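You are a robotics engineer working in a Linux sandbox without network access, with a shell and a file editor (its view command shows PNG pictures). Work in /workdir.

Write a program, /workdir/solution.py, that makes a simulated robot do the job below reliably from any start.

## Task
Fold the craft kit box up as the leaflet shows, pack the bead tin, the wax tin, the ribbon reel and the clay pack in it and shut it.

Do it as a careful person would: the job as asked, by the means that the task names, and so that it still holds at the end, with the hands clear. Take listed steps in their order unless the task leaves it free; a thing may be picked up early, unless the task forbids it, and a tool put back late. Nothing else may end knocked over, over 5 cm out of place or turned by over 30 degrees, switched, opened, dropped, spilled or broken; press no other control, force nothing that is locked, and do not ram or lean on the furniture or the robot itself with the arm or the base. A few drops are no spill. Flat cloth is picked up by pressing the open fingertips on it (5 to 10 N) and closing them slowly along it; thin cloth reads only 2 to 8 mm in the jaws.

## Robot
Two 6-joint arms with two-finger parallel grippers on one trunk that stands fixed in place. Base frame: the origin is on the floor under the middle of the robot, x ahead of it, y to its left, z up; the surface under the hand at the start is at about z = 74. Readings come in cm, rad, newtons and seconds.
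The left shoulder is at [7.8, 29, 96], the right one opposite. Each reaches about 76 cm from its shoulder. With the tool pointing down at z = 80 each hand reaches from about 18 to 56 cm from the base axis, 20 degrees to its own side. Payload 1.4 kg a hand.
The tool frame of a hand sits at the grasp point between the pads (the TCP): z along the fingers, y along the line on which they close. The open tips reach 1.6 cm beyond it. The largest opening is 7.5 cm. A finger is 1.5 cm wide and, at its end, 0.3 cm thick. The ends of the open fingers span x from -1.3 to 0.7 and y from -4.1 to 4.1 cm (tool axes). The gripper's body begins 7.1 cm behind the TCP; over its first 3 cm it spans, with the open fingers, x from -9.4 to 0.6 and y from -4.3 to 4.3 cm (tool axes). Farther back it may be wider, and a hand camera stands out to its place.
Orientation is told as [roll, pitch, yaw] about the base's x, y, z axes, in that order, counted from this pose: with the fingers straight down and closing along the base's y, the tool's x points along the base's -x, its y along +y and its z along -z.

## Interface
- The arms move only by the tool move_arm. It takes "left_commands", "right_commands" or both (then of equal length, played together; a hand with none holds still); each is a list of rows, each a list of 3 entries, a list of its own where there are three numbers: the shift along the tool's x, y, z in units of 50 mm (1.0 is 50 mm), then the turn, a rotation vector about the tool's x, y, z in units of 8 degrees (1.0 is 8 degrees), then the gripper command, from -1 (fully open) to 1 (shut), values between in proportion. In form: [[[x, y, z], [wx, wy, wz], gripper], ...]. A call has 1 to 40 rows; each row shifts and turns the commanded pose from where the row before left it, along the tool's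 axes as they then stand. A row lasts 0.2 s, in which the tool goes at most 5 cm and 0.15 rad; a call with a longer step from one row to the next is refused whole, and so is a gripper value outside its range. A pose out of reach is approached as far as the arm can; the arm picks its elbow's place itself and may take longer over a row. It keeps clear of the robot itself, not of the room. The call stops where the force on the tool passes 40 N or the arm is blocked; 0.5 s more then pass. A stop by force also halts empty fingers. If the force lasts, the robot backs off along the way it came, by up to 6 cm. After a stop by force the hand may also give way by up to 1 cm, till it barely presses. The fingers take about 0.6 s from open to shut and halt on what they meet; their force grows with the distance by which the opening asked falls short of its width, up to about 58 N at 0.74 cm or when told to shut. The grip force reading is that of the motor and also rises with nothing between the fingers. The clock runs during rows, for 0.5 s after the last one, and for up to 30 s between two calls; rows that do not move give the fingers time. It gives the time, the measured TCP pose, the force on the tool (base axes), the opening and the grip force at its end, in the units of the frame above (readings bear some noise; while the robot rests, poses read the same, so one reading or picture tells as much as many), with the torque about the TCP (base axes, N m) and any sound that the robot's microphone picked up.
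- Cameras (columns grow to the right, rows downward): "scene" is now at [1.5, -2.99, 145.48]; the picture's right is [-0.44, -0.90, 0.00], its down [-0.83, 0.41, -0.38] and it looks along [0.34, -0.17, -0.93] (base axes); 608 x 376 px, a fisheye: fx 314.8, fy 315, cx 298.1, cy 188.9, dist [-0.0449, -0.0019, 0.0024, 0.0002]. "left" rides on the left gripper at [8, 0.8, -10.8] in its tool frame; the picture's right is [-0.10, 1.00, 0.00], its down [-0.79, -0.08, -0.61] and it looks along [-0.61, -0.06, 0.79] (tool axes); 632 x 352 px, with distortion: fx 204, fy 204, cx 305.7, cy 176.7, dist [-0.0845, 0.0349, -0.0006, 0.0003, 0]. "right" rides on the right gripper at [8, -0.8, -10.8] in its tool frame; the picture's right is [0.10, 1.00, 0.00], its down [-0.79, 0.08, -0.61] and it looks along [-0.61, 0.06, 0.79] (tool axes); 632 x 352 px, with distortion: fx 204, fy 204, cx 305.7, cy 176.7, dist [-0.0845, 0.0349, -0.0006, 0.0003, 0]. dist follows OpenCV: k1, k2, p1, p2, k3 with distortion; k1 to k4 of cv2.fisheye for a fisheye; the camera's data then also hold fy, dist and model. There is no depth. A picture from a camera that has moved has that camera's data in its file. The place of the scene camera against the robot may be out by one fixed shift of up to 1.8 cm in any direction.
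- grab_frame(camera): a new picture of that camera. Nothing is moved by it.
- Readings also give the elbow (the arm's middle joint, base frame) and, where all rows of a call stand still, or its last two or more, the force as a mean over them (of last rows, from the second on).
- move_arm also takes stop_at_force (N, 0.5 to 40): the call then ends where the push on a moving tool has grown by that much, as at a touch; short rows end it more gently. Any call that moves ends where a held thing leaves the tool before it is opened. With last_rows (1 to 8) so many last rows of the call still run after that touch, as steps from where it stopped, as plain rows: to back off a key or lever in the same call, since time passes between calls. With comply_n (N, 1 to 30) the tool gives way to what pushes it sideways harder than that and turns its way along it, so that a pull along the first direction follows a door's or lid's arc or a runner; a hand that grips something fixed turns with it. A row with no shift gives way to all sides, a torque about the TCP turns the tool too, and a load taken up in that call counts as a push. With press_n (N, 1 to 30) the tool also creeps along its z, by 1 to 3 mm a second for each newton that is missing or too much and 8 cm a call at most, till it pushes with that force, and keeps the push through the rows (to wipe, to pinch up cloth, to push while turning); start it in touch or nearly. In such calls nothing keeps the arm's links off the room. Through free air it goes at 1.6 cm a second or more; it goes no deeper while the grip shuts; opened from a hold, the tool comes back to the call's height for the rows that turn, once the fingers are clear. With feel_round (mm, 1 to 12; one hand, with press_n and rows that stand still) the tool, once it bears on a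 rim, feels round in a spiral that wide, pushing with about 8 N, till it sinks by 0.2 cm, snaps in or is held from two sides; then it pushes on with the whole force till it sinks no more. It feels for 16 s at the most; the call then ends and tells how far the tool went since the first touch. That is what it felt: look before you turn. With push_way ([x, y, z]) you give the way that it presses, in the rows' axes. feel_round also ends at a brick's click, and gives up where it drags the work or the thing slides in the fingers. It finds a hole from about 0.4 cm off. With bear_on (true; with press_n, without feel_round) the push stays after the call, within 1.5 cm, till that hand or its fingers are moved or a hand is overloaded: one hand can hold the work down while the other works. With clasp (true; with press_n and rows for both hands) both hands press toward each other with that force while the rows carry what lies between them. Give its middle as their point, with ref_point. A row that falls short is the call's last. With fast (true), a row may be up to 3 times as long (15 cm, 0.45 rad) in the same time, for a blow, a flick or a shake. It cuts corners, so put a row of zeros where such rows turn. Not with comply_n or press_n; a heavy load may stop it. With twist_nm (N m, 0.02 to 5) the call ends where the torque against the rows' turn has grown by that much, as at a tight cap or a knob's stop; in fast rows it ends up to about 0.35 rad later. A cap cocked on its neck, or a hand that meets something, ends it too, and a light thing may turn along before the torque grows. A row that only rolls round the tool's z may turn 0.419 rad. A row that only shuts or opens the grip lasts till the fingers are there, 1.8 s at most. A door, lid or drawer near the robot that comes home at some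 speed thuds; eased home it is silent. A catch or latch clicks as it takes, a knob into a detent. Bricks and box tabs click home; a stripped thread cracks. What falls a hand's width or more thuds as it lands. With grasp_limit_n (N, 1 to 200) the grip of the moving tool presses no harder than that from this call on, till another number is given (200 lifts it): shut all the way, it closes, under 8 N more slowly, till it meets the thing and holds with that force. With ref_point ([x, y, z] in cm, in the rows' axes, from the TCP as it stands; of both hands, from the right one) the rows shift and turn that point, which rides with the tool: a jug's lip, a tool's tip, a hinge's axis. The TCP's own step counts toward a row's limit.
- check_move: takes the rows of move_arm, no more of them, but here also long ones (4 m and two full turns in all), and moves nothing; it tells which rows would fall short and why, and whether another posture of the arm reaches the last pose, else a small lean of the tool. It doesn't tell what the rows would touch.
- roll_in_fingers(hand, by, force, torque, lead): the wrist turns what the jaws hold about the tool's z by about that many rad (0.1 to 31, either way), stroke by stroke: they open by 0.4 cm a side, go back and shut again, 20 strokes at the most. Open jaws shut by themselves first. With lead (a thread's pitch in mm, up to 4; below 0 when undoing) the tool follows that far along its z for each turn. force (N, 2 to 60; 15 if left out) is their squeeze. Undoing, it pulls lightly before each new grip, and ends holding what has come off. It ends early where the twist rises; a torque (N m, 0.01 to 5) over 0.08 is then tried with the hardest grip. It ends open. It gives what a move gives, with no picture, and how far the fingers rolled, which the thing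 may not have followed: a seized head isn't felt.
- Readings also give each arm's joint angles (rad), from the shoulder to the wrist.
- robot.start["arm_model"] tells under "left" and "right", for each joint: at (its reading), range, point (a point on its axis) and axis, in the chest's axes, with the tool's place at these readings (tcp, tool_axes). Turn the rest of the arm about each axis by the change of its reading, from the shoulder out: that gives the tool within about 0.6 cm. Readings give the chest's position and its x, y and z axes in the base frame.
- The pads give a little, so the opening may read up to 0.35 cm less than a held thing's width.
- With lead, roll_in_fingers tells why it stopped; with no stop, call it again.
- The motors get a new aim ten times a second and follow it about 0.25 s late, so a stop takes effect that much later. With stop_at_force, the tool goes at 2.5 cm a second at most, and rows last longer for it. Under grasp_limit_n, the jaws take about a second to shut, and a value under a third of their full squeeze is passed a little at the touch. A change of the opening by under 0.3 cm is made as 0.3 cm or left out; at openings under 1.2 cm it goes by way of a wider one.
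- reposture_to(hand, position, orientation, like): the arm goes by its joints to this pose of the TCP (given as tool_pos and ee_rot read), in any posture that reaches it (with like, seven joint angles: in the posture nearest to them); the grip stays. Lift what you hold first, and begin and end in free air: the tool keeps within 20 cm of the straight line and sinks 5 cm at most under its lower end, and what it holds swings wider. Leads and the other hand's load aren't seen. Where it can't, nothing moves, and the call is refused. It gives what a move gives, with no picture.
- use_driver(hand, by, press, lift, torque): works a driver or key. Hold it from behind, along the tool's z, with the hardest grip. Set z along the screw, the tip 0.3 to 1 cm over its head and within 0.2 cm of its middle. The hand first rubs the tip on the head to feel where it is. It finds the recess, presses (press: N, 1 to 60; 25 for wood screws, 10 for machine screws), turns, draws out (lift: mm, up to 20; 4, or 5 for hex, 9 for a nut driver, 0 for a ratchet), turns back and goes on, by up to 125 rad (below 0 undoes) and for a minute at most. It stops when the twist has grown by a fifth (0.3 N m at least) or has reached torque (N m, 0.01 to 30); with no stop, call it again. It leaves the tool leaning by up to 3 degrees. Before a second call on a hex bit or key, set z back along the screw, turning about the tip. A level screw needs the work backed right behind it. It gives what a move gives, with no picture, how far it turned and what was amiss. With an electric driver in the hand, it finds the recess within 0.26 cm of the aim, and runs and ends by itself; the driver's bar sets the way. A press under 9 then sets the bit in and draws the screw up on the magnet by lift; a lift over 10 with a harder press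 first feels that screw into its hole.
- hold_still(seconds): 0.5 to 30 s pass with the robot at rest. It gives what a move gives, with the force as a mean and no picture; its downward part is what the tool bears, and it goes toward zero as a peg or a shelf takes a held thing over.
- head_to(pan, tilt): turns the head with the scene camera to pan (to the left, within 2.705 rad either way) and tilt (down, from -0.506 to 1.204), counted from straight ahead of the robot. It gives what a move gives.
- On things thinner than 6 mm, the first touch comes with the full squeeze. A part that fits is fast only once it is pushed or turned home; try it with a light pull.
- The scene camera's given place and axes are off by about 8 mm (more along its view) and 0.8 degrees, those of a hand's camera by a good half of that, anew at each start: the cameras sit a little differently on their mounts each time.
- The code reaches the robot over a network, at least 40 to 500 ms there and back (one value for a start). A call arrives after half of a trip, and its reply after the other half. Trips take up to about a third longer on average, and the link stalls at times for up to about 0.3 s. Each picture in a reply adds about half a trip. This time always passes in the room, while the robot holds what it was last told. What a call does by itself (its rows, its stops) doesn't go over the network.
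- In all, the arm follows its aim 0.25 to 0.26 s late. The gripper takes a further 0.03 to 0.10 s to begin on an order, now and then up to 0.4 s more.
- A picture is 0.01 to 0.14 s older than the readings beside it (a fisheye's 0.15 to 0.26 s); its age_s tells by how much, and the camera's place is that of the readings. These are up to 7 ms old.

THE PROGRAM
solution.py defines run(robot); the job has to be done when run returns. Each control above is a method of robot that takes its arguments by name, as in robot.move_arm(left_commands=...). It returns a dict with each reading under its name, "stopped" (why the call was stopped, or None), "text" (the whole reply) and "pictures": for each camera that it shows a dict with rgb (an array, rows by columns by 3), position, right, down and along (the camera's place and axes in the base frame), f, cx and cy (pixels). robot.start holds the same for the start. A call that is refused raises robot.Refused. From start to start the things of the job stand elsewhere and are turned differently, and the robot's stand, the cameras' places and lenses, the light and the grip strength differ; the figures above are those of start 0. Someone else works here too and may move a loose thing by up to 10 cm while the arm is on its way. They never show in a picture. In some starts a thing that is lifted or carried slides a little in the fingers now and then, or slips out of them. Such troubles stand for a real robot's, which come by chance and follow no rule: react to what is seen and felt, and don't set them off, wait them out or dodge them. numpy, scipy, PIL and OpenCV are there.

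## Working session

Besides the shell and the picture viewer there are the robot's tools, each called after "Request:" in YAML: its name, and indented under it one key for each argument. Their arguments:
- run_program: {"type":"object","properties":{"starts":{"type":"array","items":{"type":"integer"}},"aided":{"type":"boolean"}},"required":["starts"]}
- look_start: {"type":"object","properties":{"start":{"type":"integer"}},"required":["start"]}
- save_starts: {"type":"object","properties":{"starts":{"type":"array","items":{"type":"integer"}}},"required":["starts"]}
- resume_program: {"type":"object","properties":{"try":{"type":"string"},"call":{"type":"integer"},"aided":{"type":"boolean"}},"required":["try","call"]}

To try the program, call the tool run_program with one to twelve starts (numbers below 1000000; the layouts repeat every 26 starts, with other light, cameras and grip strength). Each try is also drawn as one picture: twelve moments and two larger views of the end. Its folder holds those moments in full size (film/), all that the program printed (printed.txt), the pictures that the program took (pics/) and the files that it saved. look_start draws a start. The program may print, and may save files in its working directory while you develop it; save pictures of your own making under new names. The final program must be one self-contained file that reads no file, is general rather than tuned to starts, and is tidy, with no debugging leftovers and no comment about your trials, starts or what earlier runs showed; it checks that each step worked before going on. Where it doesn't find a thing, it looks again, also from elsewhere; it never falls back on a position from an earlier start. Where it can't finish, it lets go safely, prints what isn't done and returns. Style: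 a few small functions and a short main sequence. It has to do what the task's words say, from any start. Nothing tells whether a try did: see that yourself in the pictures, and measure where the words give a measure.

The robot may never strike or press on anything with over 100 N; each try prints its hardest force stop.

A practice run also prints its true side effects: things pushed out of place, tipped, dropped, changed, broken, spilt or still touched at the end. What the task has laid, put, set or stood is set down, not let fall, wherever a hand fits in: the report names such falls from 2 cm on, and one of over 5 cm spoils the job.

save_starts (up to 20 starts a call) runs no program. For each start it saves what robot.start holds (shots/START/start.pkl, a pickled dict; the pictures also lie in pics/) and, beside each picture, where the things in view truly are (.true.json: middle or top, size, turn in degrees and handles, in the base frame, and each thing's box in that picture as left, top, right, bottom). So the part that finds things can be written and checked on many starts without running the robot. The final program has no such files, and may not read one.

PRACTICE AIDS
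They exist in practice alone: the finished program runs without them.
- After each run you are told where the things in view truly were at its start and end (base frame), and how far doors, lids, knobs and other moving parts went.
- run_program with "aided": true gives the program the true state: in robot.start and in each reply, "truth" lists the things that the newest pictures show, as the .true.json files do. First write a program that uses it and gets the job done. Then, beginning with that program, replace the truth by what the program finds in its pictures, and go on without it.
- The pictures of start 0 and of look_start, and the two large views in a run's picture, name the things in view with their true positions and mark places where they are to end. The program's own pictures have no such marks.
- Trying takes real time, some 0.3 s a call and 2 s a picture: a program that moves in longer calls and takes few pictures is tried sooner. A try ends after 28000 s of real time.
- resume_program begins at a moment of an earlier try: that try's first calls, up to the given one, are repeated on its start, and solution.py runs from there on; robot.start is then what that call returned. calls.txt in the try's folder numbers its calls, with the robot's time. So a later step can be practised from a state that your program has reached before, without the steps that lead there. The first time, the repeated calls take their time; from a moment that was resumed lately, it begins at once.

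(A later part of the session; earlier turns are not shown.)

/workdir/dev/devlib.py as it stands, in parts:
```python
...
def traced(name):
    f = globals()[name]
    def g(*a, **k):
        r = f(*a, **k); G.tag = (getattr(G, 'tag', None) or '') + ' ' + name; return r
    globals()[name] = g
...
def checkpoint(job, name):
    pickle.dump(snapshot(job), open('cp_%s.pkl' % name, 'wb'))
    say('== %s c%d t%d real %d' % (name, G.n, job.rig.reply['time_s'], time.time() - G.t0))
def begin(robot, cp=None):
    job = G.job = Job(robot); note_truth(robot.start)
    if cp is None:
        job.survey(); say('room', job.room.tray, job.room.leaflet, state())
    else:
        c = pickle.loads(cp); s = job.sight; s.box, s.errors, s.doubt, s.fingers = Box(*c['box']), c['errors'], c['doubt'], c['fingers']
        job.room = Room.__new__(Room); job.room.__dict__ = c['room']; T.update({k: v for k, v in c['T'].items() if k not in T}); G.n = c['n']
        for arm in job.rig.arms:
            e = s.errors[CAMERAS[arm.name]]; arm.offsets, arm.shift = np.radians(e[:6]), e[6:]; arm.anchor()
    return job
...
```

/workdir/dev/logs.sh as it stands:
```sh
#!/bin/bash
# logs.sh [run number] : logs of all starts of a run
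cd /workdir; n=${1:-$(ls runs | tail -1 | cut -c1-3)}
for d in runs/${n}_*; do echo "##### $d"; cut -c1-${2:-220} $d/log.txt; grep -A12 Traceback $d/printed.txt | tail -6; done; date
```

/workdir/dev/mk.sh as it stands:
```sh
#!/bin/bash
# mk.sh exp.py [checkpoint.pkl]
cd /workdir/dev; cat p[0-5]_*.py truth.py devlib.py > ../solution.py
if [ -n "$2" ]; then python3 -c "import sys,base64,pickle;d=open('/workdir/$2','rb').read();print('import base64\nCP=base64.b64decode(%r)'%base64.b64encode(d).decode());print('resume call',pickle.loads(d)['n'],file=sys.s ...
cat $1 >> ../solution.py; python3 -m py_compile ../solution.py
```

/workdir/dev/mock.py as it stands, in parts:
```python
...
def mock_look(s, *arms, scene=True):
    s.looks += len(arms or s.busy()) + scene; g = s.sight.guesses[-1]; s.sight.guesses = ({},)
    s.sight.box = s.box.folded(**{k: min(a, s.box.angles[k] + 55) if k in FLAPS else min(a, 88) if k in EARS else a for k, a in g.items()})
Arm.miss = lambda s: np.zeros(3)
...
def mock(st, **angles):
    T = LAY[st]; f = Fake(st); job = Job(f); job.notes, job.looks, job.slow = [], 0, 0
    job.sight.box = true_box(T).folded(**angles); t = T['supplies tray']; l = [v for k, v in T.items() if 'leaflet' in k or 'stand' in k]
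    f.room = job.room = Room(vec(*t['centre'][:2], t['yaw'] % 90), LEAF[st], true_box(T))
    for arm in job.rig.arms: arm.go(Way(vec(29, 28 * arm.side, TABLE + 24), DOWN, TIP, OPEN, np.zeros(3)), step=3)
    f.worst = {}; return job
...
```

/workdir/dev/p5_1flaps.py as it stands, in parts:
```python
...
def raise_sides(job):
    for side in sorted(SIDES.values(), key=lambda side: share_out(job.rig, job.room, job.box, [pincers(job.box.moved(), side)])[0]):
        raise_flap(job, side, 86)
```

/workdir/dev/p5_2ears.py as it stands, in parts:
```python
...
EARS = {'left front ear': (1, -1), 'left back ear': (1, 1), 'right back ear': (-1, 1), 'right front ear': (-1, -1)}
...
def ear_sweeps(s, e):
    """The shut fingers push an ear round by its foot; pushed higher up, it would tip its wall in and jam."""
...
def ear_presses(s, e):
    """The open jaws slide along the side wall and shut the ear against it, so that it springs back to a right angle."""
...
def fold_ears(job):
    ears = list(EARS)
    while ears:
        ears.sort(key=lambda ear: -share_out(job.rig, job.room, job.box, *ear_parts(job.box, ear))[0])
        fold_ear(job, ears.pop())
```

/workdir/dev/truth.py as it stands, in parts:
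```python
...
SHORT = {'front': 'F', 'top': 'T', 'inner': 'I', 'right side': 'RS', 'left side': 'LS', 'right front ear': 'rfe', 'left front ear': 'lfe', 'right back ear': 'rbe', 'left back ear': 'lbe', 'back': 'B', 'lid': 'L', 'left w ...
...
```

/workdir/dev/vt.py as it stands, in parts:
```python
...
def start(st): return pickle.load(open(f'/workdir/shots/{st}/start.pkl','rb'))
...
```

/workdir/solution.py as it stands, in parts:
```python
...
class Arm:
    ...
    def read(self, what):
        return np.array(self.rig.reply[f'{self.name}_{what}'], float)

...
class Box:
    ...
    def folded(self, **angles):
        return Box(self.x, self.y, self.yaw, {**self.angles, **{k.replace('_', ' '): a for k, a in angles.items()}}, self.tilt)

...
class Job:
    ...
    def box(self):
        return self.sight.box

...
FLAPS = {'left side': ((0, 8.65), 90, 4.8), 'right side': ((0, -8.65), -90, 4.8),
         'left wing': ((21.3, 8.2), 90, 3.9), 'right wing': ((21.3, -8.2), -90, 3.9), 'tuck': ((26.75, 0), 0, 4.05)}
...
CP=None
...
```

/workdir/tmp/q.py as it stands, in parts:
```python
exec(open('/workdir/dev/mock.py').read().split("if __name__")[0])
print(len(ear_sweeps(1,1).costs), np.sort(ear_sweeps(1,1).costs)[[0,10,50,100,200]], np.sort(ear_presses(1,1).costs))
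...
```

```bash
cd /workdir && cat dev/x2.py; cat dev/truth.py dev/vt.py; (time python3 dev/mock.py "raise_sides(job); job.notes=[]; fold_ears(job)" $(seq 0 12) > tmp/m1.txt 2>&1 &) ; time python3 dev/mock.py "raise_sides(job); job.notes=[]; fold_ears(job)" $(seq 13 25) > tmp/m2.txt 2>&1; sleep 10; cat tmp/m1.txt tmp/m2.txt
```

```text
@guarded
def run(robot):
    job = begin(robot, CP); arm = job.rig.left
    inner = Rig.call
    def call(s, control, **a):
        if control == 'move_arm':
            t = robot.check_move(left_commands=a['left_commands'])['text']; say('check', t[:300])
        r = inner(s, control, **a); say('   ', r['text'][:r['text'].find('time_s')][:300]); return r
    Rig.call = call
    catch(arm, Pincer(job.box.folded(right_side=0), 'right side', 0, 1, 10), 0)
np.set_printoptions(legacy="1.25", precision=1, suppress=True, linewidth=200)
NAMES = {'front wall': 'front', 'wall top': 'top', 'inner wall': 'inner', 'back wall': 'back', 'left lid wing': 'left wing', 'right lid wing': 'right wing', 'lid flap': 'tuck'}
SHORT = {'front': 'F', 'top': 'T', 'inner': 'I', 'right side': 'RS', 'left side': 'LS', 'right front ear': 'rfe', 'left front ear': 'lfe', 'right back ear': 'rbe', 'left back ear': 'lbe', 'back': 'B', 'lid': 'L', 'left wing': 'lw', 'tuck': 'tk', 'right wing': 'rw', 'base': 'b'}
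def true_box(T):
    b = T['craft kit box']; t = b['tilt'] if b['tilt'] > 2 else 0
    return Box(*(vec(*b['centre']) - turn(2, b['yaw'] + 90) @ vec(7.65 * (1 - np.cos(np.radians(t))) + .15*np.sin(np.radians(t)), 0, 0))[:2], (b['yaw'] + 270) % 360 - 180, {NAMES.get(n[14:], n[14:]): t['now'] for n, t in T.items() if 'now' in t}, t)
def draw(box, view, k=1, text=''):
    im = cv2.resize(view.picture['rgb'][..., ::-1], None, fx=k, fy=k, interpolation=cv2.INTER_CUBIC)
    pts, out, panel, rim = seen_edges(box.frames(), view)
    for p, r in zip(view.pixels(pts), rim): cv2.circle(im, tuple(int(x) for x in np.round(((p + .5) * k - .5) * 8)), 7, (255, 0, 0) if r else (0, 200, 0), -1, cv2.LINE_AA, 3)
    cv2.putText(im, text, (5, 20), 0, .6, (0, 255, 0), 2); return im
import glob,pickle,sys,time,json
for f in sorted(glob.glob('/workdir/dev/p[0-5]_*.py')): exec(compile(open(f).read(),f,'exec'))
exec(open('/workdir/dev/truth.py').read())
class Replay(Rig):
    def __init__(s, r): s.reply = r; s.arms = s.left, s.right = Arm(s, 'left'), Arm(s, 'right')
    def picture(s, camera): return s.P if hasattr(s, 'P') else s.reply['pictures'][camera]
    def at(s, shot): s.reply, s.P = shot['r'], shot['P']; return shot['camera']
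def start(st): return pickle.load(open(f'/workdir/shots/{st}/start.pkl','rb'))
LAY=pickle.load(open('/workdir/tmp/lay.pkl','rb'))
def sheet(ims, cols, f='tmp/a.png'):
    h, w = ims[0].shape[:2]; ims = [cv2.resize(i, (w, h)) for i in ims]; ims += [ims[0] * 0] * (-len(ims) % cols)
    cv2.imwrite(f, np.vstack([np.hstack(ims[i:i + cols]) for i in range(0, len(ims), cols)]))
def shots(r): return pickle.load(open(f'/workdir/runs/{r}/shots.pkl', 'rb'))
def views_of(s): return [View(*v) for v in s['views']]
def sight_of(s):
    g = Sight(type('R', (), dict(arms=()))); g.box, g.errors, g.doubt = Box(*s['pre'][0]), *s['pre'][1:]; g.guesses = s['guesses']; return g
0 (37,16,-8) l0+r21+r15 >l0(52,12,32) r3+l8+l4 >l2(55,12,-8) l2+r7+r4 >l2(40,6,42) r2+l8+l4 | c95 t292 p61 cpu6/1
1 (33,11,43) >l0(37,12,43) r2+l16+l4 >l0(37,9,53) l0+r11+r4 >l0(49,24,53) r14+l19+l3 >l2(25,24,-17) l3+r9+r41 | c108 t328 p70 cpu11/3
2 (34,14,-19) l0+r7+r4 >r0(49,-3,-19) r0+l11+l4 >l2(55,6,-29) l2+r7+r3 >r2(37,0,41) r0+l8+l4 | c97 t282 p64 cpu6/1
3 (29,14,48) r2+l15+l4 >l0(46,18,28) l0+r11+r4 >l0(52,15,38) r3+l8+l4 >r4(34,6,118) r3+l6+l4 | c103 t312 p67 cpu7/1
4 (38,19,0) >l0(40,24,-40) r3+l6+l11 >l0(37,15,0) l0+r27+r11 r3+l53+l4 >l0(55,18,20) l0+r11+r4 | c98 t292 p64 cpu7/1
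5 (39,15,9) >l2(52,18,-1) l0+r7+r4 >l2(52,6,-11) r3+l8+l4 >l2(43,9,29) r2+l27+l4 >l0(40,21,-51) l0+r9+r3 | c99 t298 p64 cpu6/1
6 (33,18,53) l2+r14+r4 >l0(34,21,23) r2+l8+l4 >l0(52,21,43) r5+l14+l4 >l2(37,18,93) r2+l28+l3 | c104 t323 p67 cpu7/1
7 (35,19,-8) >l0(40,24,-58) l0+r15+r3 >l0(43,18,-38) r0+l9+l4 >l0(52,9,2) l0+r11+r4 >r2(37,9,42) r0+l7+l4 | c98 t283 p64 cpu6/1
8 (45,17,-37) r0+l11+l4 >l0(43,15,-27) l0+r16+r15 >l2(55,15,-7) l2+r7+r4 >l2(46,6,43) r2+l7+l4 | c95 t285 p61 cpu5/1
9 (35,16,2) >l0(37,15,32) r2+l7+l4 >l0(55,18,22) l0+r11+r4 r6+l11+l4 >l0(43,24,-58) l0+r12+r4 | c98 t286 p64 cpu6/1
10 (40,20,-33) r0+l8+l13 >l0(43,24,-63) l0+r12+r4 >l0(37,9,7) r0+l14+l4 >l0(52,18,-3) l0+r7+r4 | c95 t289 p61 cpu6/1
11 (35,20,-13) l0+r22+r11 >l0(52,18,7) r4+l11+l5 l0+r11+r4 >l0(37,12,17) r2+l20+l4 | c95 t274 p61 cpu6/1
12 (42,11,9) l0+r16+r4 r11+l89+l6 >l2(58,9,39) r8+l6+l4 l2+r13+r4 | c90 t267 p58 cpu8/2 room(-3.33, 'work', 29, array([ 54.,  21., 103.]))
13 (33,12,-1) >l0(37,15,-31) l3+r9+r4 >r0(46,6,-11) r0+l8+l16 >r0(49,6,-31) l2+r9+r3 >r0(37,0,19) r2+l27+l4 | c98 t284 p64 cpu9/2
14 (34,7,69) r0+l6+l4 >l1(40,9,59) l0+r8+r4 >l0(52,27,29) r8+l24+l4 >l0(28,24,-21) l0+r9+r22 | c103 t331 p67 cpu10/4 room(-4.4, 'work', 27, array([17., 25., 88.]))
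15 (39,17,29) >l0(43,24,39) l0+r8+r4 >l0(46,12,29) r2+l14+l4 >l0(55,18,29) r5+l14+l4 >l0(37,21,-11) l0+r28+r62 | c107 t319 p70 cpu8/1
16 (36,17,-33) l0+r9+r6 >l0(43,12,-33) r0+l12+l4 >l0(49,12,-23) l0+r9+r4 >l0(40,3,47) r2+l6+l4 | c95 t281 p61 cpu6/1
17 (40,11,8) >l0(40,12,-52) l0+r6+r3 r0+l8+l4 >l2(55,12,-2) l2+r7+r4 >l2(43,0,38) r0+l7+l4 | c98 t288 p64 cpu5/1
18 (31,15,-14) l0+r16+r9 >l0(52,12,16) r3+l11+l6 >l2(52,9,-34) l2+r7+r4 >r0(31,9,26) r3+l16+l4 | c98 t286 p64 cpu7/2
19 (48,21,-2) l0+r11+r9 >l0(49,18,-22) r3+l8+l4 >l0(49,12,28) r3+l72+l6 >l0(49,15,-22) FAILED no place was found where the hands can reach the box | c87 t254 p54 cpu5/1 room(-2.17, 'work', 2, array([55., 35., 91.]))
20 (39,16,59) r2+l43+l4 >l0(43,15,39) l0+r8+r4 >l0(52,21,49) r23+l13+l3 >l0(34,21,-1) l0+r28+r15 | c99 t303 p64 cpu10/3 room(-4.64, 'work', 0, array([18., 23., 88.]))
21 (42,20,38) >l0(46,18,8) r2+l31+l6 >l0(43,24,48) l2+r8+r4 >l0(49,24,58) l3+r24+r6 >l0(43,18,68) FAILED no place was found where the hands can reach the box | c94 t278 p60 cpu11/2 apart(0.32, 'work') room(-2.06, 'work', 2, array([34., 37., 82.]))
22 (33,11,5) >l0(34,15,-25) l0+r9+r4 >l0(37,18,-45) r0+l9+l9 >r12(55,3,-15) l2+r7+r4 >r12(37,0,35) r0+l8+l4 | c99 t294 p64 cpu6/1
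23 (31,20,-13) >l0(31,12,-13) l0+r21+r4 >l0(34,6,7) r2+l78+l4 >r5(52,9,-33) >r0(49,9,-33) l4+r14+r3 >l3(52,12,17) r4+l19+l6 | c114 t334 p73 cpu15/5 room(-2.79, 'work', 10, array([42., 26., 89.]))
24 (40,20,-15) >l0(46,18,-45) r0+l12+l4 >l0(43,30,-85) l0+r19+r4 >l2(52,18,-5) l0+r7+r4 >l0(40,12,15) r0+l14+l4 | c99 t305 p64 cpu6/1
25 (29,15,4) r3+l12+l4 >l0(34,18,-26) l0+r19+r6 >l0(40,24,-46) r0+l12+l4 >l0(58,15,24) l0+r11+r4 | c99 t286 p64 cpu9/2
real	1m35.387s
user	1m31.847s
sys	0m1.654s

real	1m54.448s
user	1m49.391s
sys	0m2.024s
```

```bash
cd /workdir && cat > dev/x3.py <<'EOF'
for n in ('catch', 'overfold'): traced(n)
_pe = push_ear
def push_ear(job, ear, plan, guesses):
    G.tag = ' %s %s' % (SHORT[ear], 'press' if plan.ways[0].width else 'sweep'); t = G.tag; G.tag = None
    ap = job.approach
    def approach(*a, **k):
        w = ap(*a, **k); G.tag = t; return w
    job.approach = approach
    try: _pe(job, ear, plan, guesses)
    finally: del job.approach
@guarded
def run(robot):
    job = begin(robot, CP)
    if not CP: raise_sides(job); checkpoint(job, 'sides')
    fold_ears(job); checkpoint(job, 'ears')
EOF
dev/mk.sh x3.py
```

```text
(no output)
```

Request:
run_program:
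  starts: [0,10,20,13]
  aided: true

```text
start 0: the program crashed; ended at 338 s after 146 calls; force stops 1, the hardest at 40 N; side effects: none; picture: runs/052_start0/film.png
truly, at the start (base frame, cm): craft kit box middle [37.7, 16.8, 74.1], turned -98.0 degrees; bead tin middle [58.1, -12.1, 75.3], turned 171.0 degrees; craft kit box inside top [37.9, 16.8, 74.3], turned -98.0 degrees; wax tin middle [48.6, -10.6, 75.3], turned 171.0 degrees; ribbon reel middle [56.5, -21.6, 75.3], turned 171.0 degrees; clay pack middle [47.0, -20.1, 75.3], turned 171.0 degrees; craft kit box front wall middle [27.7, 18.3, 74.1], turned to -0.0 degrees (shut 90.0, open 0.0); craft kit box wall top middle [25.0, 18.6, 74.1], turned to -0.0 degrees (shut 90.0, open 0.0); craft kit box right front ear middle [26.0, 7.3, 74.1], turned to -0.0 degrees (shut 90.0, open 0.0); craft kit box inner wall middle [22.3, 19.0, 74.1], turned to -0.0 degrees (shut 90.0, open 0.0); craft kit box right side middle [36.2, 5.9, 74.1], turned to 0.0 degrees (shut 90.0, open 0.0); supplies tray middle [52.6, -16.1, 74.5], turned 171.0 degrees; craft kit box left front ear middle [29.1, 29.2, 74.1], turned to -0.0 degrees (shut 90.0, open 0.0); craft kit box left side middle [39.3, 27.8, 74.1], turned to 0.0 degrees (shut 90.0, open 0.0); craft kit box back wall middle [47.7, 15.4, 74.1], turned to -0.0 degrees (shut 90.0, open 0.0); craft kit box right back ear middle [46.1, 4.5, 74.1], turned to 0.0 degrees (shut 90.0, open 0.0)
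truly, at the end (base frame, cm): craft kit box middle [38.8, 19.8, 74.2], turned -100.0 degrees; bead tin middle [58.1, -12.1, 75.3], turned 171.0 degrees; craft kit box inside top [39.0, 19.7, 74.3], turned -100.0 degrees; wax tin middle [48.6, -10.6, 75.3], turned 171.0 degrees; ribbon reel middle [56.5, -21.6, 75.3], turned 171.0 degrees; clay pack middle [47.0, -20.1, 75.3], turned 171.0 degrees; craft kit box right side middle [37.2, 10.9, 76.5], turned to 81.6 degrees (shut 90.0, open 0.0); craft kit box right front ear middle [27.1, 12.4, 76.5], turned to -7.0 degrees (shut 90.0, open 0.0); craft kit box right back ear middle [47.0, 8.8, 76.5], turned to -7.1 degrees (shut 90.0, open 0.0); craft kit box front wall middle [28.9, 21.6, 74.2], turned to 0.1 degrees (shut 90.0, open 0.0); craft kit box back wall middle [48.7, 18.0, 74.2], turned to -0.0 degrees (shut 90.0, open 0.0); craft kit box wall top middle [26.2, 22.1, 74.2], turned to -0.1 degrees (shut 90.0, open 0.0); craft kit box left side middle [40.4, 28.8, 76.5], turned to 77.1 degrees (shut 90.0, open 0.0); craft kit box inner wall middle [23.5, 22.5, 74.2], turned to -0.0 degrees (shut 90.0, open 0.0); craft kit box left front ear middle [30.4, 30.7, 76.5], turned to -1.1 degrees (shut 90.0, open 0.0); craft kit box left back ear middle [50.3, 27.1, 76.5], turned to -1.0 degrees (shut 90.0, open 0.0)
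truly, parts that move: craft kit box front wall turns from 90 (shut) to 0 (open) degrees: -0 at the start, -0 to 0.2 on the way, 0.1 at the end; craft kit box wall top turns from 90 (shut) to 0 (open) degrees: -0 at the start, -0.1 to -0 on the way, -0.1 at the end; craft kit box right front ear turns from 90 (shut) to 0 (open) degrees: -0 at the start, -21.4 to 0.1 on the way, -7 at the end; craft kit box inner wall turns from 90 (shut) to 0 (open) degrees: -0 at the start, -0 to -0 on the way, -0 at the end; craft kit box right side turns from 90 (shut) to 0 (open) degrees: 0 at the start, 0 to 146.3 on the way, 81.6 at the end; craft kit box left front ear turns from 90 (shut) to 0 (open) degrees: -0 at the start, -13.5 to 0.1 on the way, -1.1 at the end; craft kit box left side turns from 90 (shut) to 0 (open) degrees: 0 at the start, 0 to 142.4 on the way, 77.1 at the end; craft kit box back wall turns from 90 (shut) to 0 (open) degrees: -0 at the start, -0 to 0.2 on the way, -0 at the end
Traceback (most recent call last):
  File "solution.py", line 1262, in run
    try: f(robot)
         ~^^^^^^^
  File "solution.py", line 1283, in run
    fold_ears(job); checkpoint(job, 'ears')
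    ~~~~~~~~~^^^^^
  File "solution.py", line 1162, in fold_ears
    ears.sort(key=lambda ear: -share_out(job.rig, job.room, job.box, *ear_parts(job.box, ear))[0])
    ~~~~~~~~~^^^^^^^^^^^^^^^^^^^^^^^^^^^^^^^^^^^^^^^^^^^^^^^^^^^^^^^^^^^^^^^^^^^^^^^^^^^^^^^^^^^^^
  File "solution.py", line 1162, in <lambda>
    ears.sort(key=lambda ear: -share_out(job.rig, job.room, job.box, *ear_parts(job.box, ear))[0])
                                                                      ~~~~~~~~~^^^^^^^^^^^^^^
  File "solution.py", line 1138, in ear_parts
    return [ear_sweeps(s, e), ear_presses(s, e)][box.angles[ear] > 45:], wall_grips(box.moved(), [-s], (-3, 0, 3), (5, 20))
           ~~~~~~~~~~~~~~~~~~~~~~~~~~~~~~~~~~~~~^^^^^^^^^^^^^^^^^^^^^^^
TypeError: slice indices must be integers or None or have an __index__ method

start 10: the program crashed; ended at 293 s after 141 calls; force stops 0; side effects: none; picture: runs/052_start10/film.png
truly, at the start (base frame, cm): craft kit box middle [40.6, 20.3, 74.1], turned -123.0 degrees; bead tin middle [37.3, -10.3, 75.3], turned -98.0 degrees; craft kit box inside top [40.8, 20.2, 74.3], turned -123.0 degrees; wax tin middle [36.0, -19.8, 75.3], turned -98.0 degrees; ribbon reel middle [46.8, -11.7, 75.3], turned -98.0 degrees; clay pack middle [45.5, -21.2, 75.3], turned -98.0 degrees; craft kit box right front ear middle [26.0, 16.7, 74.1], turned to -0.0 degrees (shut 90.0, open 0.0); craft kit box right side middle [34.5, 11.0, 74.1], turned to 0.0 degrees (shut 90.0, open 0.0); craft kit box right back ear middle [42.9, 5.5, 74.1], turned to 0.0 degrees (shut 90.0, open 0.0); craft kit box front wall middle [32.2, 25.8, 74.1], turned to -0.0 degrees (shut 90.0, open 0.0); craft kit box wall top middle [29.9, 27.3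, 74.1], turned to -0.0 degrees (shut 90.0, open 0.0); craft kit box inner wall middle [27.7, 28.8, 74.1], turned to 0.0 degrees (shut 90.0, open 0.0); craft kit box back wall middle [49.0, 14.7, 74.1], turned to -0.0 degrees (shut 90.0, open 0.0); craft kit box right lid wing middle [51.8, 0.9, 74.1], turned to 0.0 degrees (shut 90.0, open 0.0); supplies tray middle [41.4, -15.8, 74.5], turned -98.0 degrees; craft kit box left front ear middle [38.2, 35.1, 74.1], turned to -0.0 degrees (shut 90.0, open 0.0)
truly, at the end (base frame, cm): craft kit box middle [40.7, 19.5, 74.2], turned -123.0 degrees; bead tin middle [37.3, -10.3, 75.3], turned -98.0 degrees; craft kit box inside top [40.9, 19.4, 74.3], turned -123.0 degrees; wax tin middle [36.0, -19.8, 75.3], turned -98.0 degrees; ribbon reel middle [46.8, -11.7, 75.3], turned -98.0 degrees; clay pack middle [45.5, -21.2, 75.3], turned -98.0 degrees; craft kit box right side middle [35.9, 12.0, 76.6], turned to 84.0 degrees (shut 90.0, open 0.0); craft kit box right front ear middle [27.1, 17.1, 76.5], turned to -9.3 degrees (shut 90.0, open 0.0); craft kit box right back ear middle [44.1, 6.2, 76.5], turned to -9.5 degrees (shut 90.0, open 0.0); craft kit box front wall middle [32.2, 24.9, 74.2], turned to 0.0 degrees (shut 90.0, open 0.0); craft kit box wall top middle [29.9, 26.4, 74.2], turned to -0.0 degrees (shut 90.0, open 0.0); craft kit box back wall middle [49.2, 14.1, 74.2], turned to -0.0 degrees (shut 90.0, open 0.0); craft kit box left side middle [45.5, 27.0, 76.5], turned to 83.1 degrees (shut 90.0, open 0.0); craft kit box inner wall middle [27.7, 27.8, 74.2], turned to -0.0 degrees (shut 90.0, open 0.0); craft kit box left front ear middle [37.3, 33.1, 76.5], turned to -13.3 degrees (shut 90.0, open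 0.0); craft kit box left back ear middle [54.3, 22.2, 76.5], turned to -13.5 degrees (shut 90.0, open 0.0)
truly, parts that move: craft kit box right front ear turns from 90 (shut) to 0 (open) degrees: -0 at the start, -26.9 to -0 on the way, -9.3 at the end; craft kit box right side turns from 90 (shut) to 0 (open) degrees: 0 at the start, 0 to 148 on the way, 84 at the end; craft kit box right back ear turns from 90 (shut) to 0 (open) degrees: 0 at the start, -27.1 to 0.1 on the way, -9.5 at the end; craft kit box front wall turns from 90 (shut) to 0 (open) degrees: -0 at the start, -0 to 0.3 on the way, 0 at the end; craft kit box wall top turns from 90 (shut) to 0 (open) degrees: -0 at the start, -0 to -0 on the way, -0 at the end; craft kit box inner wall turns from 90 (shut) to 0 (open) degrees: 0 at the start, 0 to 0 on the way, -0 at the end; craft kit box back wall turns from 90 (shut) to 0 (open) degrees: -0 at the start, -0 to 0.1 on the way, -0 at the end; craft kit box right lid wing turns from 90 (shut) to 0 (open) degrees: 0 at the start, 0 to 0 on the way, 0 at the end
Traceback (most recent call last):
  File "solution.py", line 1262, in run
    try: f(robot)
         ~^^^^^^^
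  File "solution.py", line 1283, in run
    fold_ears(job); checkpoint(job, 'ears')
    ~~~~~~~~~^^^^^
  File "solution.py", line 1162, in fold_ears
    ears.sort(key=lambda ear: -share_out(job.rig, job.room, job.box, *ear_parts(job.box, ear))[0])
    ~~~~~~~~~^^^^^^^^^^^^^^^^^^^^^^^^^^^^^^^^^^^^^^^^^^^^^^^^^^^^^^^^^^^^^^^^^^^^^^^^^^^^^^^^^^^^^
  File "solution.py", line 1162, in <lambda>
    ears.sort(key=lambda ear: -share_out(job.rig, job.room, job.box, *ear_parts(job.box, ear))[0])
                                                                      ~~~~~~~~~^^^^^^^^^^^^^^
  File "solution.py", line 1138, in ear_parts
    return [ear_sweeps(s, e), ear_presses(s, e)][box.angles[ear] > 45:], wall_grips(box.moved(), [-s], (-3, 0, 3), (5, 20))
           ~~~~~~~~~~~~~~~~~~~~~~~~~~~~~~~~~~~~~^^^^^^^^^^^^^^^^^^^^^^^
TypeError: slice indices must be integers or None or have an __index__ method

start 20: the program crashed; ended at 347 s after 165 calls; force stops 0; side effects: none; picture: runs/052_start20/film.png
truly, at the start (base frame, cm): craft kit box middle [39.7, 16.0, 74.1], turned -31.0 degrees; bead tin middle [58.8, -4.1, 75.3], turned -17.0 degrees; craft kit box inside top [39.7, 16.2, 74.3], turned -31.0 degrees; wax tin middle [68.0, -6.9, 75.3], turned -17.0 degrees; ribbon reel middle [61.6, 5.1, 75.3], turned -17.0 degrees; clay pack middle [70.8, 2.2, 75.3], turned -17.0 degrees; craft kit box left side middle [30.1, 21.7, 74.1], turned to 0.0 degrees (shut 90.0, open 0.0); craft kit box left back ear middle [35.3, 30.3, 74.1], turned to 0.0 degrees (shut 90.0, open 0.0); craft kit box back wall middle [44.8, 24.7, 74.1], turned to -0.0 degrees (shut 90.0, open 0.0); craft kit box left front ear middle [24.9, 12.9, 74.1], turned to -0.0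 degrees (shut 90.0, open 0.0); craft kit box inner wall middle [31.7, 2.7, 74.1], turned to 0.0 degrees (shut 90.0, open 0.0); craft kit box front wall middle [34.5, 7.4, 74.1], turned to -0.0 degrees (shut 90.0, open 0.0); craft kit box left lid wing middle [41.3, 38.3, 74.1], turned to 0.0 degrees (shut 90.0, open 0.0); craft kit box lid middle [49.7, 32.9, 74.1], turned to 0.0 degrees (shut 90.0, open 0.0); craft kit box wall top middle [33.1, 5.0, 74.1], turned to -0.0 degrees (shut 90.0, open 0.0); craft kit box right side middle [49.2, 10.3, 74.1], turned to 0.0 degrees (shut 90.0, open 0.0)
truly, at the end (base frame, cm): craft kit box middle [42.8, 21.4, 74.2], turned -73.0 degrees; bead tin middle [58.8, -4.1, 75.3], turned -17.0 degrees; craft kit box inside top [43.0, 21.4, 74.3], turned -73.0 degrees; wax tin middle [68.0, -7.0, 75.3], turned -17.0 degrees; ribbon reel middle [61.7, 5.0, 75.3], turned -17.0 degrees; clay pack middle [70.9, 2.2, 75.3], turned -17.0 degrees; craft kit box right side middle [45.4, 12.8, 76.5], turned to 81.8 degrees (shut 90.0, open 0.0); craft kit box right front ear middle [35.8, 9.4, 76.5], turned to -7.5 degrees (shut 90.0, open 0.0); craft kit box front wall middle [33.2, 18.4, 74.2], turned to 0.0 degrees (shut 90.0, open 0.0); craft kit box wall top middle [30.6, 17.7, 74.2], turned to 0.0 degrees (shut 90.0, open 0.0); craft kit box right back ear middle [55.1, 15.3, 76.5], turned to -7.5 degrees (shut 90.0, open 0.0); craft kit box inner wall middle [28.0, 16.9, 74.2], turned to 0.0 degrees (shut 90.0, open 0.0); craft kit box left side middle [40.2, 29.9, 76.6], turned to 84.7 degrees (shut 90.0, open 0.0); craft kit box back wall middle [52.5, 24.3, 74.2], turned to 0.0 degrees (shut 90.0, open 0.0); craft kit box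 left front ear middle [30.3, 27.6, 76.5], turned to -13.8 degrees (shut 90.0, open 0.0); craft kit box left back ear middle [49.6, 33.4, 76.5], turned to -14.1 degrees (shut 90.0, open 0.0)
truly, parts that move: craft kit box left side turns from 90 (shut) to 0 (open) degrees: 0 at the start, 0 to 150.5 on the way, 84.7 at the end; craft kit box left back ear turns from 90 (shut) to 0 (open) degrees: 0 at the start, -34.5 to 0.1 on the way, -14.1 at the end; craft kit box back wall turns from 90 (shut) to 0 (open) degrees: -0 at the start, -0.2 to 1 on the way, 0 at the end; craft kit box left front ear turns from 90 (shut) to 0 (open) degrees: -0 at the start, -34 to -0 on the way, -13.8 at the end; craft kit box inner wall turns from 90 (shut) to 0 (open) degrees: 0 at the start, 0 to 0 on the way, 0 at the end; craft kit box front wall turns from 90 (shut) to 0 (open) degrees: -0 at the start, -0 to 0.7 on the way, 0 at the end; craft kit box left lid wing turns from 90 (shut) to 0 (open) degrees: 0 at the start, 0 to 0.4 on the way, 0.4 at the end; craft kit box lid turns from 90 (shut) to 0 (open) degrees: 0 at the start, -0.1 to 0.2 on the way, -0.1 at the end
Traceback (most recent call last):
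  File "solution.py", line 1262, in run
    try: f(robot)
         ~^^^^^^^
  File "solution.py", line 1283, in run
    fold_ears(job); checkpoint(job, 'ears')
    ~~~~~~~~~^^^^^
  File "solution.py", line 1162, in fold_ears
    ears.sort(key=lambda ear: -share_out(job.rig, job.room, job.box, *ear_parts(job.box, ear))[0])
    ~~~~~~~~~^^^^^^^^^^^^^^^^^^^^^^^^^^^^^^^^^^^^^^^^^^^^^^^^^^^^^^^^^^^^^^^^^^^^^^^^^^^^^^^^^^^^^
  File "solution.py", line 1162, in <lambda>
    ears.sort(key=lambda ear: -share_out(job.rig, job.room, job.box, *ear_parts(job.box, ear))[0])
                                                                      ~~~~~~~~~^^^^^^^^^^^^^^
  File "solution.py", line 1138, in ear_parts
    return [ear_sweeps(s, e), ear_presses(s, e)][box.angles[ear] > 45:], wall_grips(box.moved(), [-s], (-3, 0, 3), (5, 20))
           ~~~~~~~~~~~~~~~~~~~~~~~~~~~~~~~~~~~~~^^^^^^^^^^^^^^^^^^^^^^^
TypeError: slice indices must be integers or None or have an __index__ method

start 13: the program crashed; ended at 268 s after 131 calls; force stops 0; side effects: none; picture: runs/052_start13/film.png
truly, at the start (base frame, cm): craft kit box middle [33.1, 12.2, 74.1], turned -91.0 degrees; bead tin middle [41.2, -22.7, 75.3], turned -39.0 degrees; craft kit box inside top [33.3, 12.2, 74.3], turned -91.0 degrees; wax tin middle [48.7, -28.7, 75.3], turned -39.0 degrees; ribbon reel middle [47.2, -15.2, 75.3], turned -39.0 degrees; clay pack middle [54.7, -21.2, 75.3], turned -39.0 degrees; craft kit box front wall middle [23.0, 12.3, 74.1], turned to -0.0 degrees (shut 90.0, open 0.0); craft kit box right front ear middle [22.7, 1.3, 74.1], turned to -0.0 degrees (shut 90.0, open 0.0); craft kit box wall top middle [20.3, 12.4, 74.1], turned to -0.0 degrees (shut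 90.0, open 0.0); craft kit box right side middle [32.9, 1.1, 74.1], turned to 0.0 degrees (shut 90.0, open 0.0); craft kit box inner wall middle [17.6, 12.4, 74.1], turned to 0.0 degrees (shut 90.0, open 0.0); craft kit box left front ear middle [23.0, 23.4, 74.1], turned to -0.0 degrees (shut 90.0, open 0.0); craft kit box left side middle [33.2, 23.3, 74.1], turned to 0.0 degrees (shut 90.0, open 0.0); craft kit box back wall middle [43.2, 12.1, 74.1], turned to -0.0 degrees (shut 90.0, open 0.0); craft kit box right back ear middle [43.0, 1.0, 74.1], turned to 0.0 degrees (shut 90.0, open 0.0); craft kit box left back ear middle [43.3, 23.1, 74.1], turned to 0.0 degrees (shut 90.0, open 0.0)
truly, at the end (base frame, cm): craft kit box middle [33.8, 13.3, 74.2], turned -94.0 degrees; bead tin middle [41.2, -22.7, 75.3], turned -39.0 degrees; craft kit box inside top [34.0, 13.3, 74.3], turned -94.0 degrees; wax tin middle [48.7, -28.7, 75.3], turned -39.0 degrees; ribbon reel middle [47.2, -15.2, 75.3], turned -39.0 degrees; clay pack middle [54.7, -21.2, 75.3], turned -39.0 degrees; craft kit box right side middle [33.2, 4.2, 76.5], turned to 80.2 degrees (shut 90.0, open 0.0); craft kit box right front ear middle [23.0, 4.5, 76.5], turned to -6.8 degrees (shut 90.0, open 0.0); craft kit box right back ear middle [43.2, 3.3, 76.5], turned to -6.9 degrees (shut 90.0, open 0.0); craft kit box front wall middle [23.7, 13.9, 74.2], turned to 0.1 degrees (shut 90.0, open 0.0); craft kit box back wall middle [43.9, 12.7, 74.2], turned to -0.0 degrees (shut 90.0, open 0.0); craft kit box wall top middle [21.0, 14.1, 74.2], turned to -0.0 degrees (shut 90.0, open 0.0); craft kit box left side middle [34.4, 22.4, 76.5], turned to 78.4 degrees (shut 90.0, open 0.0); craft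 kit box inner wall middle [18.3, 14.3, 74.2], turned to -0.0 degrees (shut 90.0, open 0.0); craft kit box left front ear middle [24.2, 23.0, 76.5], turned to 0.6 degrees (shut 90.0, open 0.0); craft kit box left back ear middle [44.4, 21.8, 76.5], turned to 0.5 degrees (shut 90.0, open 0.0)
truly, parts that move: craft kit box front wall turns from 90 (shut) to 0 (open) degrees: -0 at the start, -0 to 0.2 on the way, 0.1 at the end; craft kit box right front ear turns from 90 (shut) to 0 (open) degrees: -0 at the start, -19.2 to 0.6 on the way, -6.8 at the end; craft kit box wall top turns from 90 (shut) to 0 (open) degrees: -0 at the start, -0 to -0 on the way, -0 at the end; craft kit box right side turns from 90 (shut) to 0 (open) degrees: 0 at the start, 0 to 143.9 on the way, 80.2 at the end; craft kit box inner wall turns from 90 (shut) to 0 (open) degrees: 0 at the start, 0 to 0 on the way, -0 at the end; craft kit box left front ear turns from 90 (shut) to 0 (open) degrees: -0 at the start, -12.1 to 1.1 on the way, 0.6 at the end; craft kit box left side turns from 90 (shut) to 0 (open) degrees: 0 at the start, 0 to 141.9 on the way, 78.4 at the end; craft kit box back wall turns from 90 (shut) to 0 (open) degrees: -0 at the start, -0 to 0.1 on the way, -0 at the end
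Traceback (most recent call last):
  File "solution.py", line 1262, in run
    try: f(robot)
         ~^^^^^^^
  File "solution.py", line 1283, in run
    fold_ears(job); checkpoint(job, 'ears')
    ~~~~~~~~~^^^^^
  File "solution.py", line 1162, in fold_ears
    ears.sort(key=lambda ear: -share_out(job.rig, job.room, job.box, *ear_parts(job.box, ear))[0])
    ~~~~~~~~~^^^^^^^^^^^^^^^^^^^^^^^^^^^^^^^^^^^^^^^^^^^^^^^^^^^^^^^^^^^^^^^^^^^^^^^^^^^^^^^^^^^^^
  File "solution.py", line 1162, in <lambda>
    ears.sort(key=lambda ear: -share_out(job.rig, job.room, job.box, *ear_parts(job.box, ear))[0])
                                                                      ~~~~~~~~~^^^^^^^^^^^^^^
  File "solution.py", line 1138, in ear_parts
    return [ear_sweeps(s, e), ear_presses(s, e)][box.angles[ear] > 45:], wall_grips(box.moved(), [-s], (-3, 0, 3), (5, 20))
           ~~~~~~~~~~~~~~~~~~~~~~~~~~~~~~~~~~~~~^^^^^^^^^^^^^^^^^^^^^^^
TypeError: slice indices must be integers or None or have an __index__ method
```

```bash
cd /workdir && dev/logs.sh 052 150 | grep -v "^  File\|\^\^\|Type\|ears.sort\|return" ; tail -3 runs/052_start0/calls.txt | cut -c1-200
```

```text
##### runs/052_start0
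room [ 52.3 -17.1  80.4] [50.6 58.1 -5.9] [37.7 16.8 y-8] 
 catch c21 t38 #2 [37.7 17.1 y-8] 
 catch c32 t67 #4 [37.8 17.6 y-9] 
 catch c43 t95 #6 [37.8 18.0 y-9] LS15
 catch c54 t123 #8 [37.7 17.7 y-9] LS29
 catch c65 t151 #10 [37.7 18.0 y-9] LS67
 overfold c74 t170 #12 [37.7 17.9 y-9] LS75
 overfold c83 t189 #14 [37.7 17.6 y-9] LS78
 catch c94 t217 #16 [37.8 17.8 y-9] RS15
   STOP 99 stopped in row 15 (left hand): the force on the tool passed its limit at 40 N (the readings are from after the stop); th
   HALTED c99 stopped in row 15 (l
 catch c116 t271 #20 [38.6 19.6 y-10] RS34
 catch c127 t296 #22 [38.6 19.4 y-10] RS70
 overfold c136 t315 #24 [38.7 19.6 y-10] RS77 rfe-4 rbe-4
 overfold c145 t334 #26 [38.8 19.8 y-10] RS82 rfe-7 rbe-7
== sides c145 t334 real 443
last [38.8 19.8 y-10] 
end real 446
    fold_ears(job); checkpoint(job, 'ears')
##### runs/052_start10
room [ 42.2 -14.3  -8.4] [56.4 60.5  1.2] [40.6 20.3 y-33] 
 catch c21 t36 #2 [40.7 20.1 y-33] LS17
 catch c32 t61 #4 [40.7 20.0 y-33] LS30
   look 6 ls True 0.7,0.4,-0.1,-0.0 {'LS': '55/66'}
 catch c43 t88 #6 [40.9 20.2 y-33] LS67
   look 7 l False 0.7,0.4,-0.1,-0.0 {'LS': '55/66'}
   look 8 sl True 0.7,0.4,-0.2,-0.0 {'LS': '58/66'}
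 overfold c53 t106 #9 [40.8 19.9 y-33] LS74 lfe-2 lbe-2
   look 11 ls True 0.6,0.3,0.7,-0.0 {'LS': '70/78'}
 overfold c62 t123 #11 [40.8 19.8 y-33] LS78 lfe-7 lbe-7
   look 13 ls True 0.6,0.3,-0.2,-0.0 {'LS': '72/81'}
 overfold c71 t141 #13 [40.7 19.6 y-32] LS82 lfe-11 lbe-11
   look 14 l True 0.5,0.2,-0.5,-0.0 {'LS': '73/81'}
 overfold c80 t160 #15 [40.7 19.5 y-32] LS84 lfe-13 lbe-14
 catch c91 t187 #17 [40.9 19.7 y-33] RS20
 catch c102 t212 #19 [40.9 19.8 y-32] RS34
 catch c113 t236 #21 [40.6 19.2 y-32] RS68
 overfold c122 t254 #23 [40.6 19.3 y-32] RS77 rfe-4 rbe-4
 overfold c131 t272 #25 [40.7 19.4 y-32] RS81 rfe-6 rbe-6
 overfold c140 t290 #27 [40.7 19.5 y-33] RS84 rfe-9 rbe-10
== sides c140 t290 real 412
last [40.7 19.5 y-33] 
end real 414
    fold_ears(job); checkpoint(job, 'ears')
##### runs/052_start13
room [ 47.3 -21.6  47.2] [56.1 47.8  1.6] [33.1 12.2 y-1] 
   STOP 15 stopped in row 22 (left hand): the held thing left the tool; the commanded pose is now the measured one
   HALTED c15 stopped in row 22 (l
 catch c32 t61 #4 [33.0 12.1 y-2] LS33
 catch c43 t84 #6 [33.1 12.4 y-2] LS67
 overfold c52 t101 #8 [33.0 12.0 y-2] LS74
 overfold c61 t119 #10 [32.9 11.8 y-2] LS77
 overfold c70 t136 #12 [32.9 11.5 y-2] LS79
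 catch c81 t163 #14 [33.0 11.5 y-2] RS15
   look 16 ls True -0.5,0.4,-0.4,0.0 {'RS': '20/28'}
 catch c92 t189 #16 [33.2 11.9 y-2] RS28
 catch c103 t213 #18 [33.3 12.0 y-2] RS63
 overfold c112 t230 #20 [33.5 12.7 y-3] RS71
 overfold c121 t248 #22 [33.7 13.0 y-3] RS77 rfe-2 rbe-2
 overfold c130 t265 #24 [33.8 13.3 y-4] RS80 rfe-7 rbe-7
== sides c130 t265 real 376
last [33.8 13.3 y-4] 
end real 378
    fold_ears(job); checkpoint(job, 'ears')
##### runs/052_start20
room [65.7 -1.5 74.2] [19.9 56.5 31.6] [39.7 16.0 y59] 
   plans l29(-4, 1, -20)
   look 2 ls True 0.5,-0.1,-0.2,0.0 {'LS': '22/13'}
 catch c21 t33 #2 [39.8 15.9 y59] LS13
   plans l29(-4, 1, -20)
   look 3 l True 0.5,-0.0,0.0,0.0 {'LS': '22/13'}
 catch c32 t57 #4 [39.9 15.9 y59] LS20
   plans l31(-4, 1, -20)
 catch c43 t80 #6 [40.2 15.6 y58] LS32
   slide l0 41,16,59 46,24,59 46,22,58
   slide l0 46,22,58 43,21,58 44,21,57
   plans l18(0, 1, -20)
   STOP 64 stopped in row 2 (left hand): the held thing left the tool; the commanded pose is now the measured one
   HALTED c64 stopped in row 2 (le
   slide l0 45,21,57 46,24,57 46,23,57
   plans l27(0, 1, -20)
 catch c88 t170 #16 [45.8 22.7 y57] LS70
   slide l0 46,23,57 43,21,17 43,21,18
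 overfold c104 t207 #20 [42.7 20.8 y17] LS78 lfe-5 lbe-5
 overfold c113 t227 #22 [42.7 20.8 y17] LS85 lfe-14 lbe-14
 catch c124 t254 #24 [42.7 20.8 y18] RS21
   look 26 ls True 0.4,0.1,-0.0,0.0 {'RS': '24/33'}
 catch c135 t280 #26 [42.8 21.3 y17] RS33
 catch c146 t307 #28 [42.8 21.1 y17] RS70
 overfold c155 t326 #30 [42.8 21.3 y17] RS78 rfe-5 rbe-5
 overfold c164 t344 #32 [42.8 21.4 y17] RS82 rfe-8 rbe-8
== sides c164 t344 real 467
last [42.8 21.4 y17] 
end real 469
    fold_ears(job); checkpoint(job, 'ears')
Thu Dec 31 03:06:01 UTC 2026
144 335.0 s grab_frame
145 335.4 s grab_frame
146 337.4 s grab_frame
```

```bash
cd /workdir && cat > dev/mk.sh <<'EOF'
#!/bin/bash
# mk.sh exp.py [checkpoint.pkl ...]
cd /workdir/dev; cat p[0-5]_*.py truth.py devlib.py > ../solution.py; x=$1; shift; cd /workdir
python3 - "$@" >> solution.py <<'PY'
import sys, base64, pickle, os
cps = {}
for f in sys.argv[1:]:
    d = open(f, 'rb').read(); n = pickle.loads(d)['n']; run = os.path.dirname(f)
    t = [float(l.split()[1]) for l in open(run + '/calls.txt') if l.split()[0] == str(n)][0]
    cps[t] = base64.b64encode(d).decode(); print('resume', os.path.basename(run), n, t, file=sys.stderr)
print('CP=%r' % (cps or None))
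PY
cat dev/$x >> solution.py; python3 -m py_compile solution.py
EOF
python3 - <<'EOF'
import re
p='/workdir/dev/devlib.py'; s=open(p).read()
s=s.replace("c = pickle.loads(cp);", "import base64; c = pickle.loads(base64.b64decode(cp[min(cp, key=lambda t: abs(t - robot.start['time_s']))]));")
open(p,'w').write(s)
p='/workdir/dev/p5_2ears.py'; s=open(p).read()
s=s.replace("[ear_sweeps(s, e), ear_presses(s, e)][box.angles[ear] > 45:]", "[ear_sweeps(s, e)] * bool(box.angles[ear] <= 45) + [ear_presses(s, e)]")
open(p,'w').write(s)
p='/workdir/dev/mock.py'; s=open(p).read()
s=s.replace("    s.sight.box = s.box.folded(**{k: min(a, s.box.angles[k] + 55) if k in FLAPS else min(a, 88) if k in EARS else a for k, a in g.items()})", "    s.sight.box = s.box.folded(**{k: np.float64(min(a, s.box.angles[k] + 55) if k in FLAPS else min(a, 88) if k in EARS else a) for k, a in g.items()})")
open(p,'w').write(s)
EOF
python3 dev/mock.py "raise_sides(job); job.notes=[]; fold_ears(job)" 0; dev/mk.sh x3.py runs/052_start{0,10,13,20}/cp_sides.pkl
```

```text
0 (37,16,-8) l0+r21+r15 >l0(52,12,32) r3+l8+l4 >l2(55,12,-8) l2+r7+r4 >l2(40,6,42) r2+l8+l4 | c95 t292 p61 cpu6/1resume 052_start0 145 335.4
resume 052_start10 140 290.5
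resume 052_start13 130 266.0
resume 052_start20 164 344.6
```

Request:
resume_program:
  try: "052_start0"
  call: 145
  aided: true

```text
start 0: the program ran to its end; ended at 936 s after 276 calls; force stops 4, the hardest at 44 N; side effects: none; picture: runs/053_start0/film.png
truly, at the start (base frame, cm): craft kit box middle [37.7, 16.8, 74.1], turned -98.0 degrees; bead tin middle [58.1, -12.1, 75.3], turned 171.0 degrees; craft kit box inside top [37.9, 16.8, 74.3], turned -98.0 degrees; wax tin middle [48.6, -10.6, 75.3], turned 171.0 degrees; ribbon reel middle [56.5, -21.6, 75.3], turned 171.0 degrees; clay pack middle [47.0, -20.1, 75.3], turned 171.0 degrees; craft kit box front wall middle [27.7, 18.3, 74.1], turned to -0.0 degrees (shut 90.0, open 0.0); craft kit box wall top middle [25.0, 18.6, 74.1], turned to -0.0 degrees (shut 90.0, open 0.0); craft kit box right front ear middle [26.0, 7.3, 74.1], turned to -0.0 degrees (shut 90.0, open 0.0); craft kit box inner wall middle [22.3, 19.0, 74.1], turned to -0.0 degrees (shut 90.0, open 0.0); craft kit box right side middle [36.2, 5.9, 74.1], turned to 0.0 degrees (shut 90.0, open 0.0); supplies tray middle [52.6, -16.1, 74.5], turned 171.0 degrees; craft kit box left front ear middle [29.1, 29.2, 74.1], turned to -0.0 degrees (shut 90.0, open 0.0); craft kit box left side middle [39.3, 27.8, 74.1], turned to 0.0 degrees (shut 90.0, open 0.0); craft kit box back wall middle [47.7, 15.4, 74.1], turned to -0.0 degrees (shut 90.0, open 0.0); craft kit box right back ear middle [46.1, 4.5, 74.1], turned to 0.0 degrees (shut 90.0, open 0.0)
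truly, at the end (base frame, cm): craft kit box middle [53.3, 15.6, 74.2], turned -65.0 degrees; bead tin middle [58.1, -12.1, 75.3], turned 171.0 degrees; craft kit box inside top [53.5, 15.7, 74.3], turned -65.0 degrees; wax tin middle [48.6, -10.6, 75.3], turned 171.0 degrees; ribbon reel middle [56.5, -21.6, 75.3], turned 171.0 degrees; clay pack middle [47.0, -20.1, 75.3], turned 171.0 degrees; craft kit box left front ear middle [40.2, 19.7, 76.5], turned to -1.2 degrees (shut 90.0, open 0.0); craft kit box left side middle [49.5, 24.0, 76.5], turned to 77.7 degrees (shut 90.0, open 0.0); craft kit box inner wall middle [39.3, 9.1, 74.2], turned to 0.0 degrees (shut 90.0, open 0.0); craft kit box wall top middle [41.7, 10.3, 74.2], turned to 0.0 degrees (shut 90.0, open 0.0); craft kit box front wall middle [44.2, 11.4, 74.2], turned to 0.0 degrees (shut 90.0, open 0.0); craft kit box left back ear middle [57.4, 24.7, 77.1], turned to 86.9 degrees (shut 90.0, open 0.0); supplies tray middle [52.6, -16.1, 74.5], turned 171.0 degrees; craft kit box right front ear middle [49.1, 7.0, 76.9], turned to 87.9 degrees (shut 90.0, open 0.0); craft kit box right side middle [57.1, 7.5, 76.5], turned to 82.2 degrees (shut 90.0, open 0.0); craft kit box back wall middle [62.5, 19.9, 74.2], turned to 0.0 degrees (shut 90.0, open 0.0)
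truly, parts that move: craft kit box front wall turns from 90 (shut) to 0 (open) degrees: -0 at the start, -0 to 0.6 on the way, 0 at the end; craft kit box wall top turns from 90 (shut) to 0 (open) degrees: -0 at the start, -0.1 to -0 on the way, 0 at the end; craft kit box right front ear turns from 90 (shut) to 0 (open) degrees: -0 at the start, -21.4 to 164.5 on the way, 87.9 at the end; craft kit box inner wall turns from 90 (shut) to 0 (open) degrees: -0 at the start, -0 to -0 on the way, 0 at the end; craft kit box right side turns from 90 (shut) to 0 (open) degrees: 0 at the start, 0 to 146.3 on the way, 82.2 at the end; craft kit box left front ear turns from 90 (shut) to 0 (open) degrees: -0 at the start, -13.5 to 0.1 on the way, -1.2 at the end; craft kit box left side turns from 90 (shut) to 0 (open) degrees: 0 at the start, 0 to 142.4 on the way, 77.7 at the end; craft kit box back wall turns from 90 (shut) to 0 (open) degrees: -0 at the start, -0.9 to 0.2 on the way, 0 at the end
```

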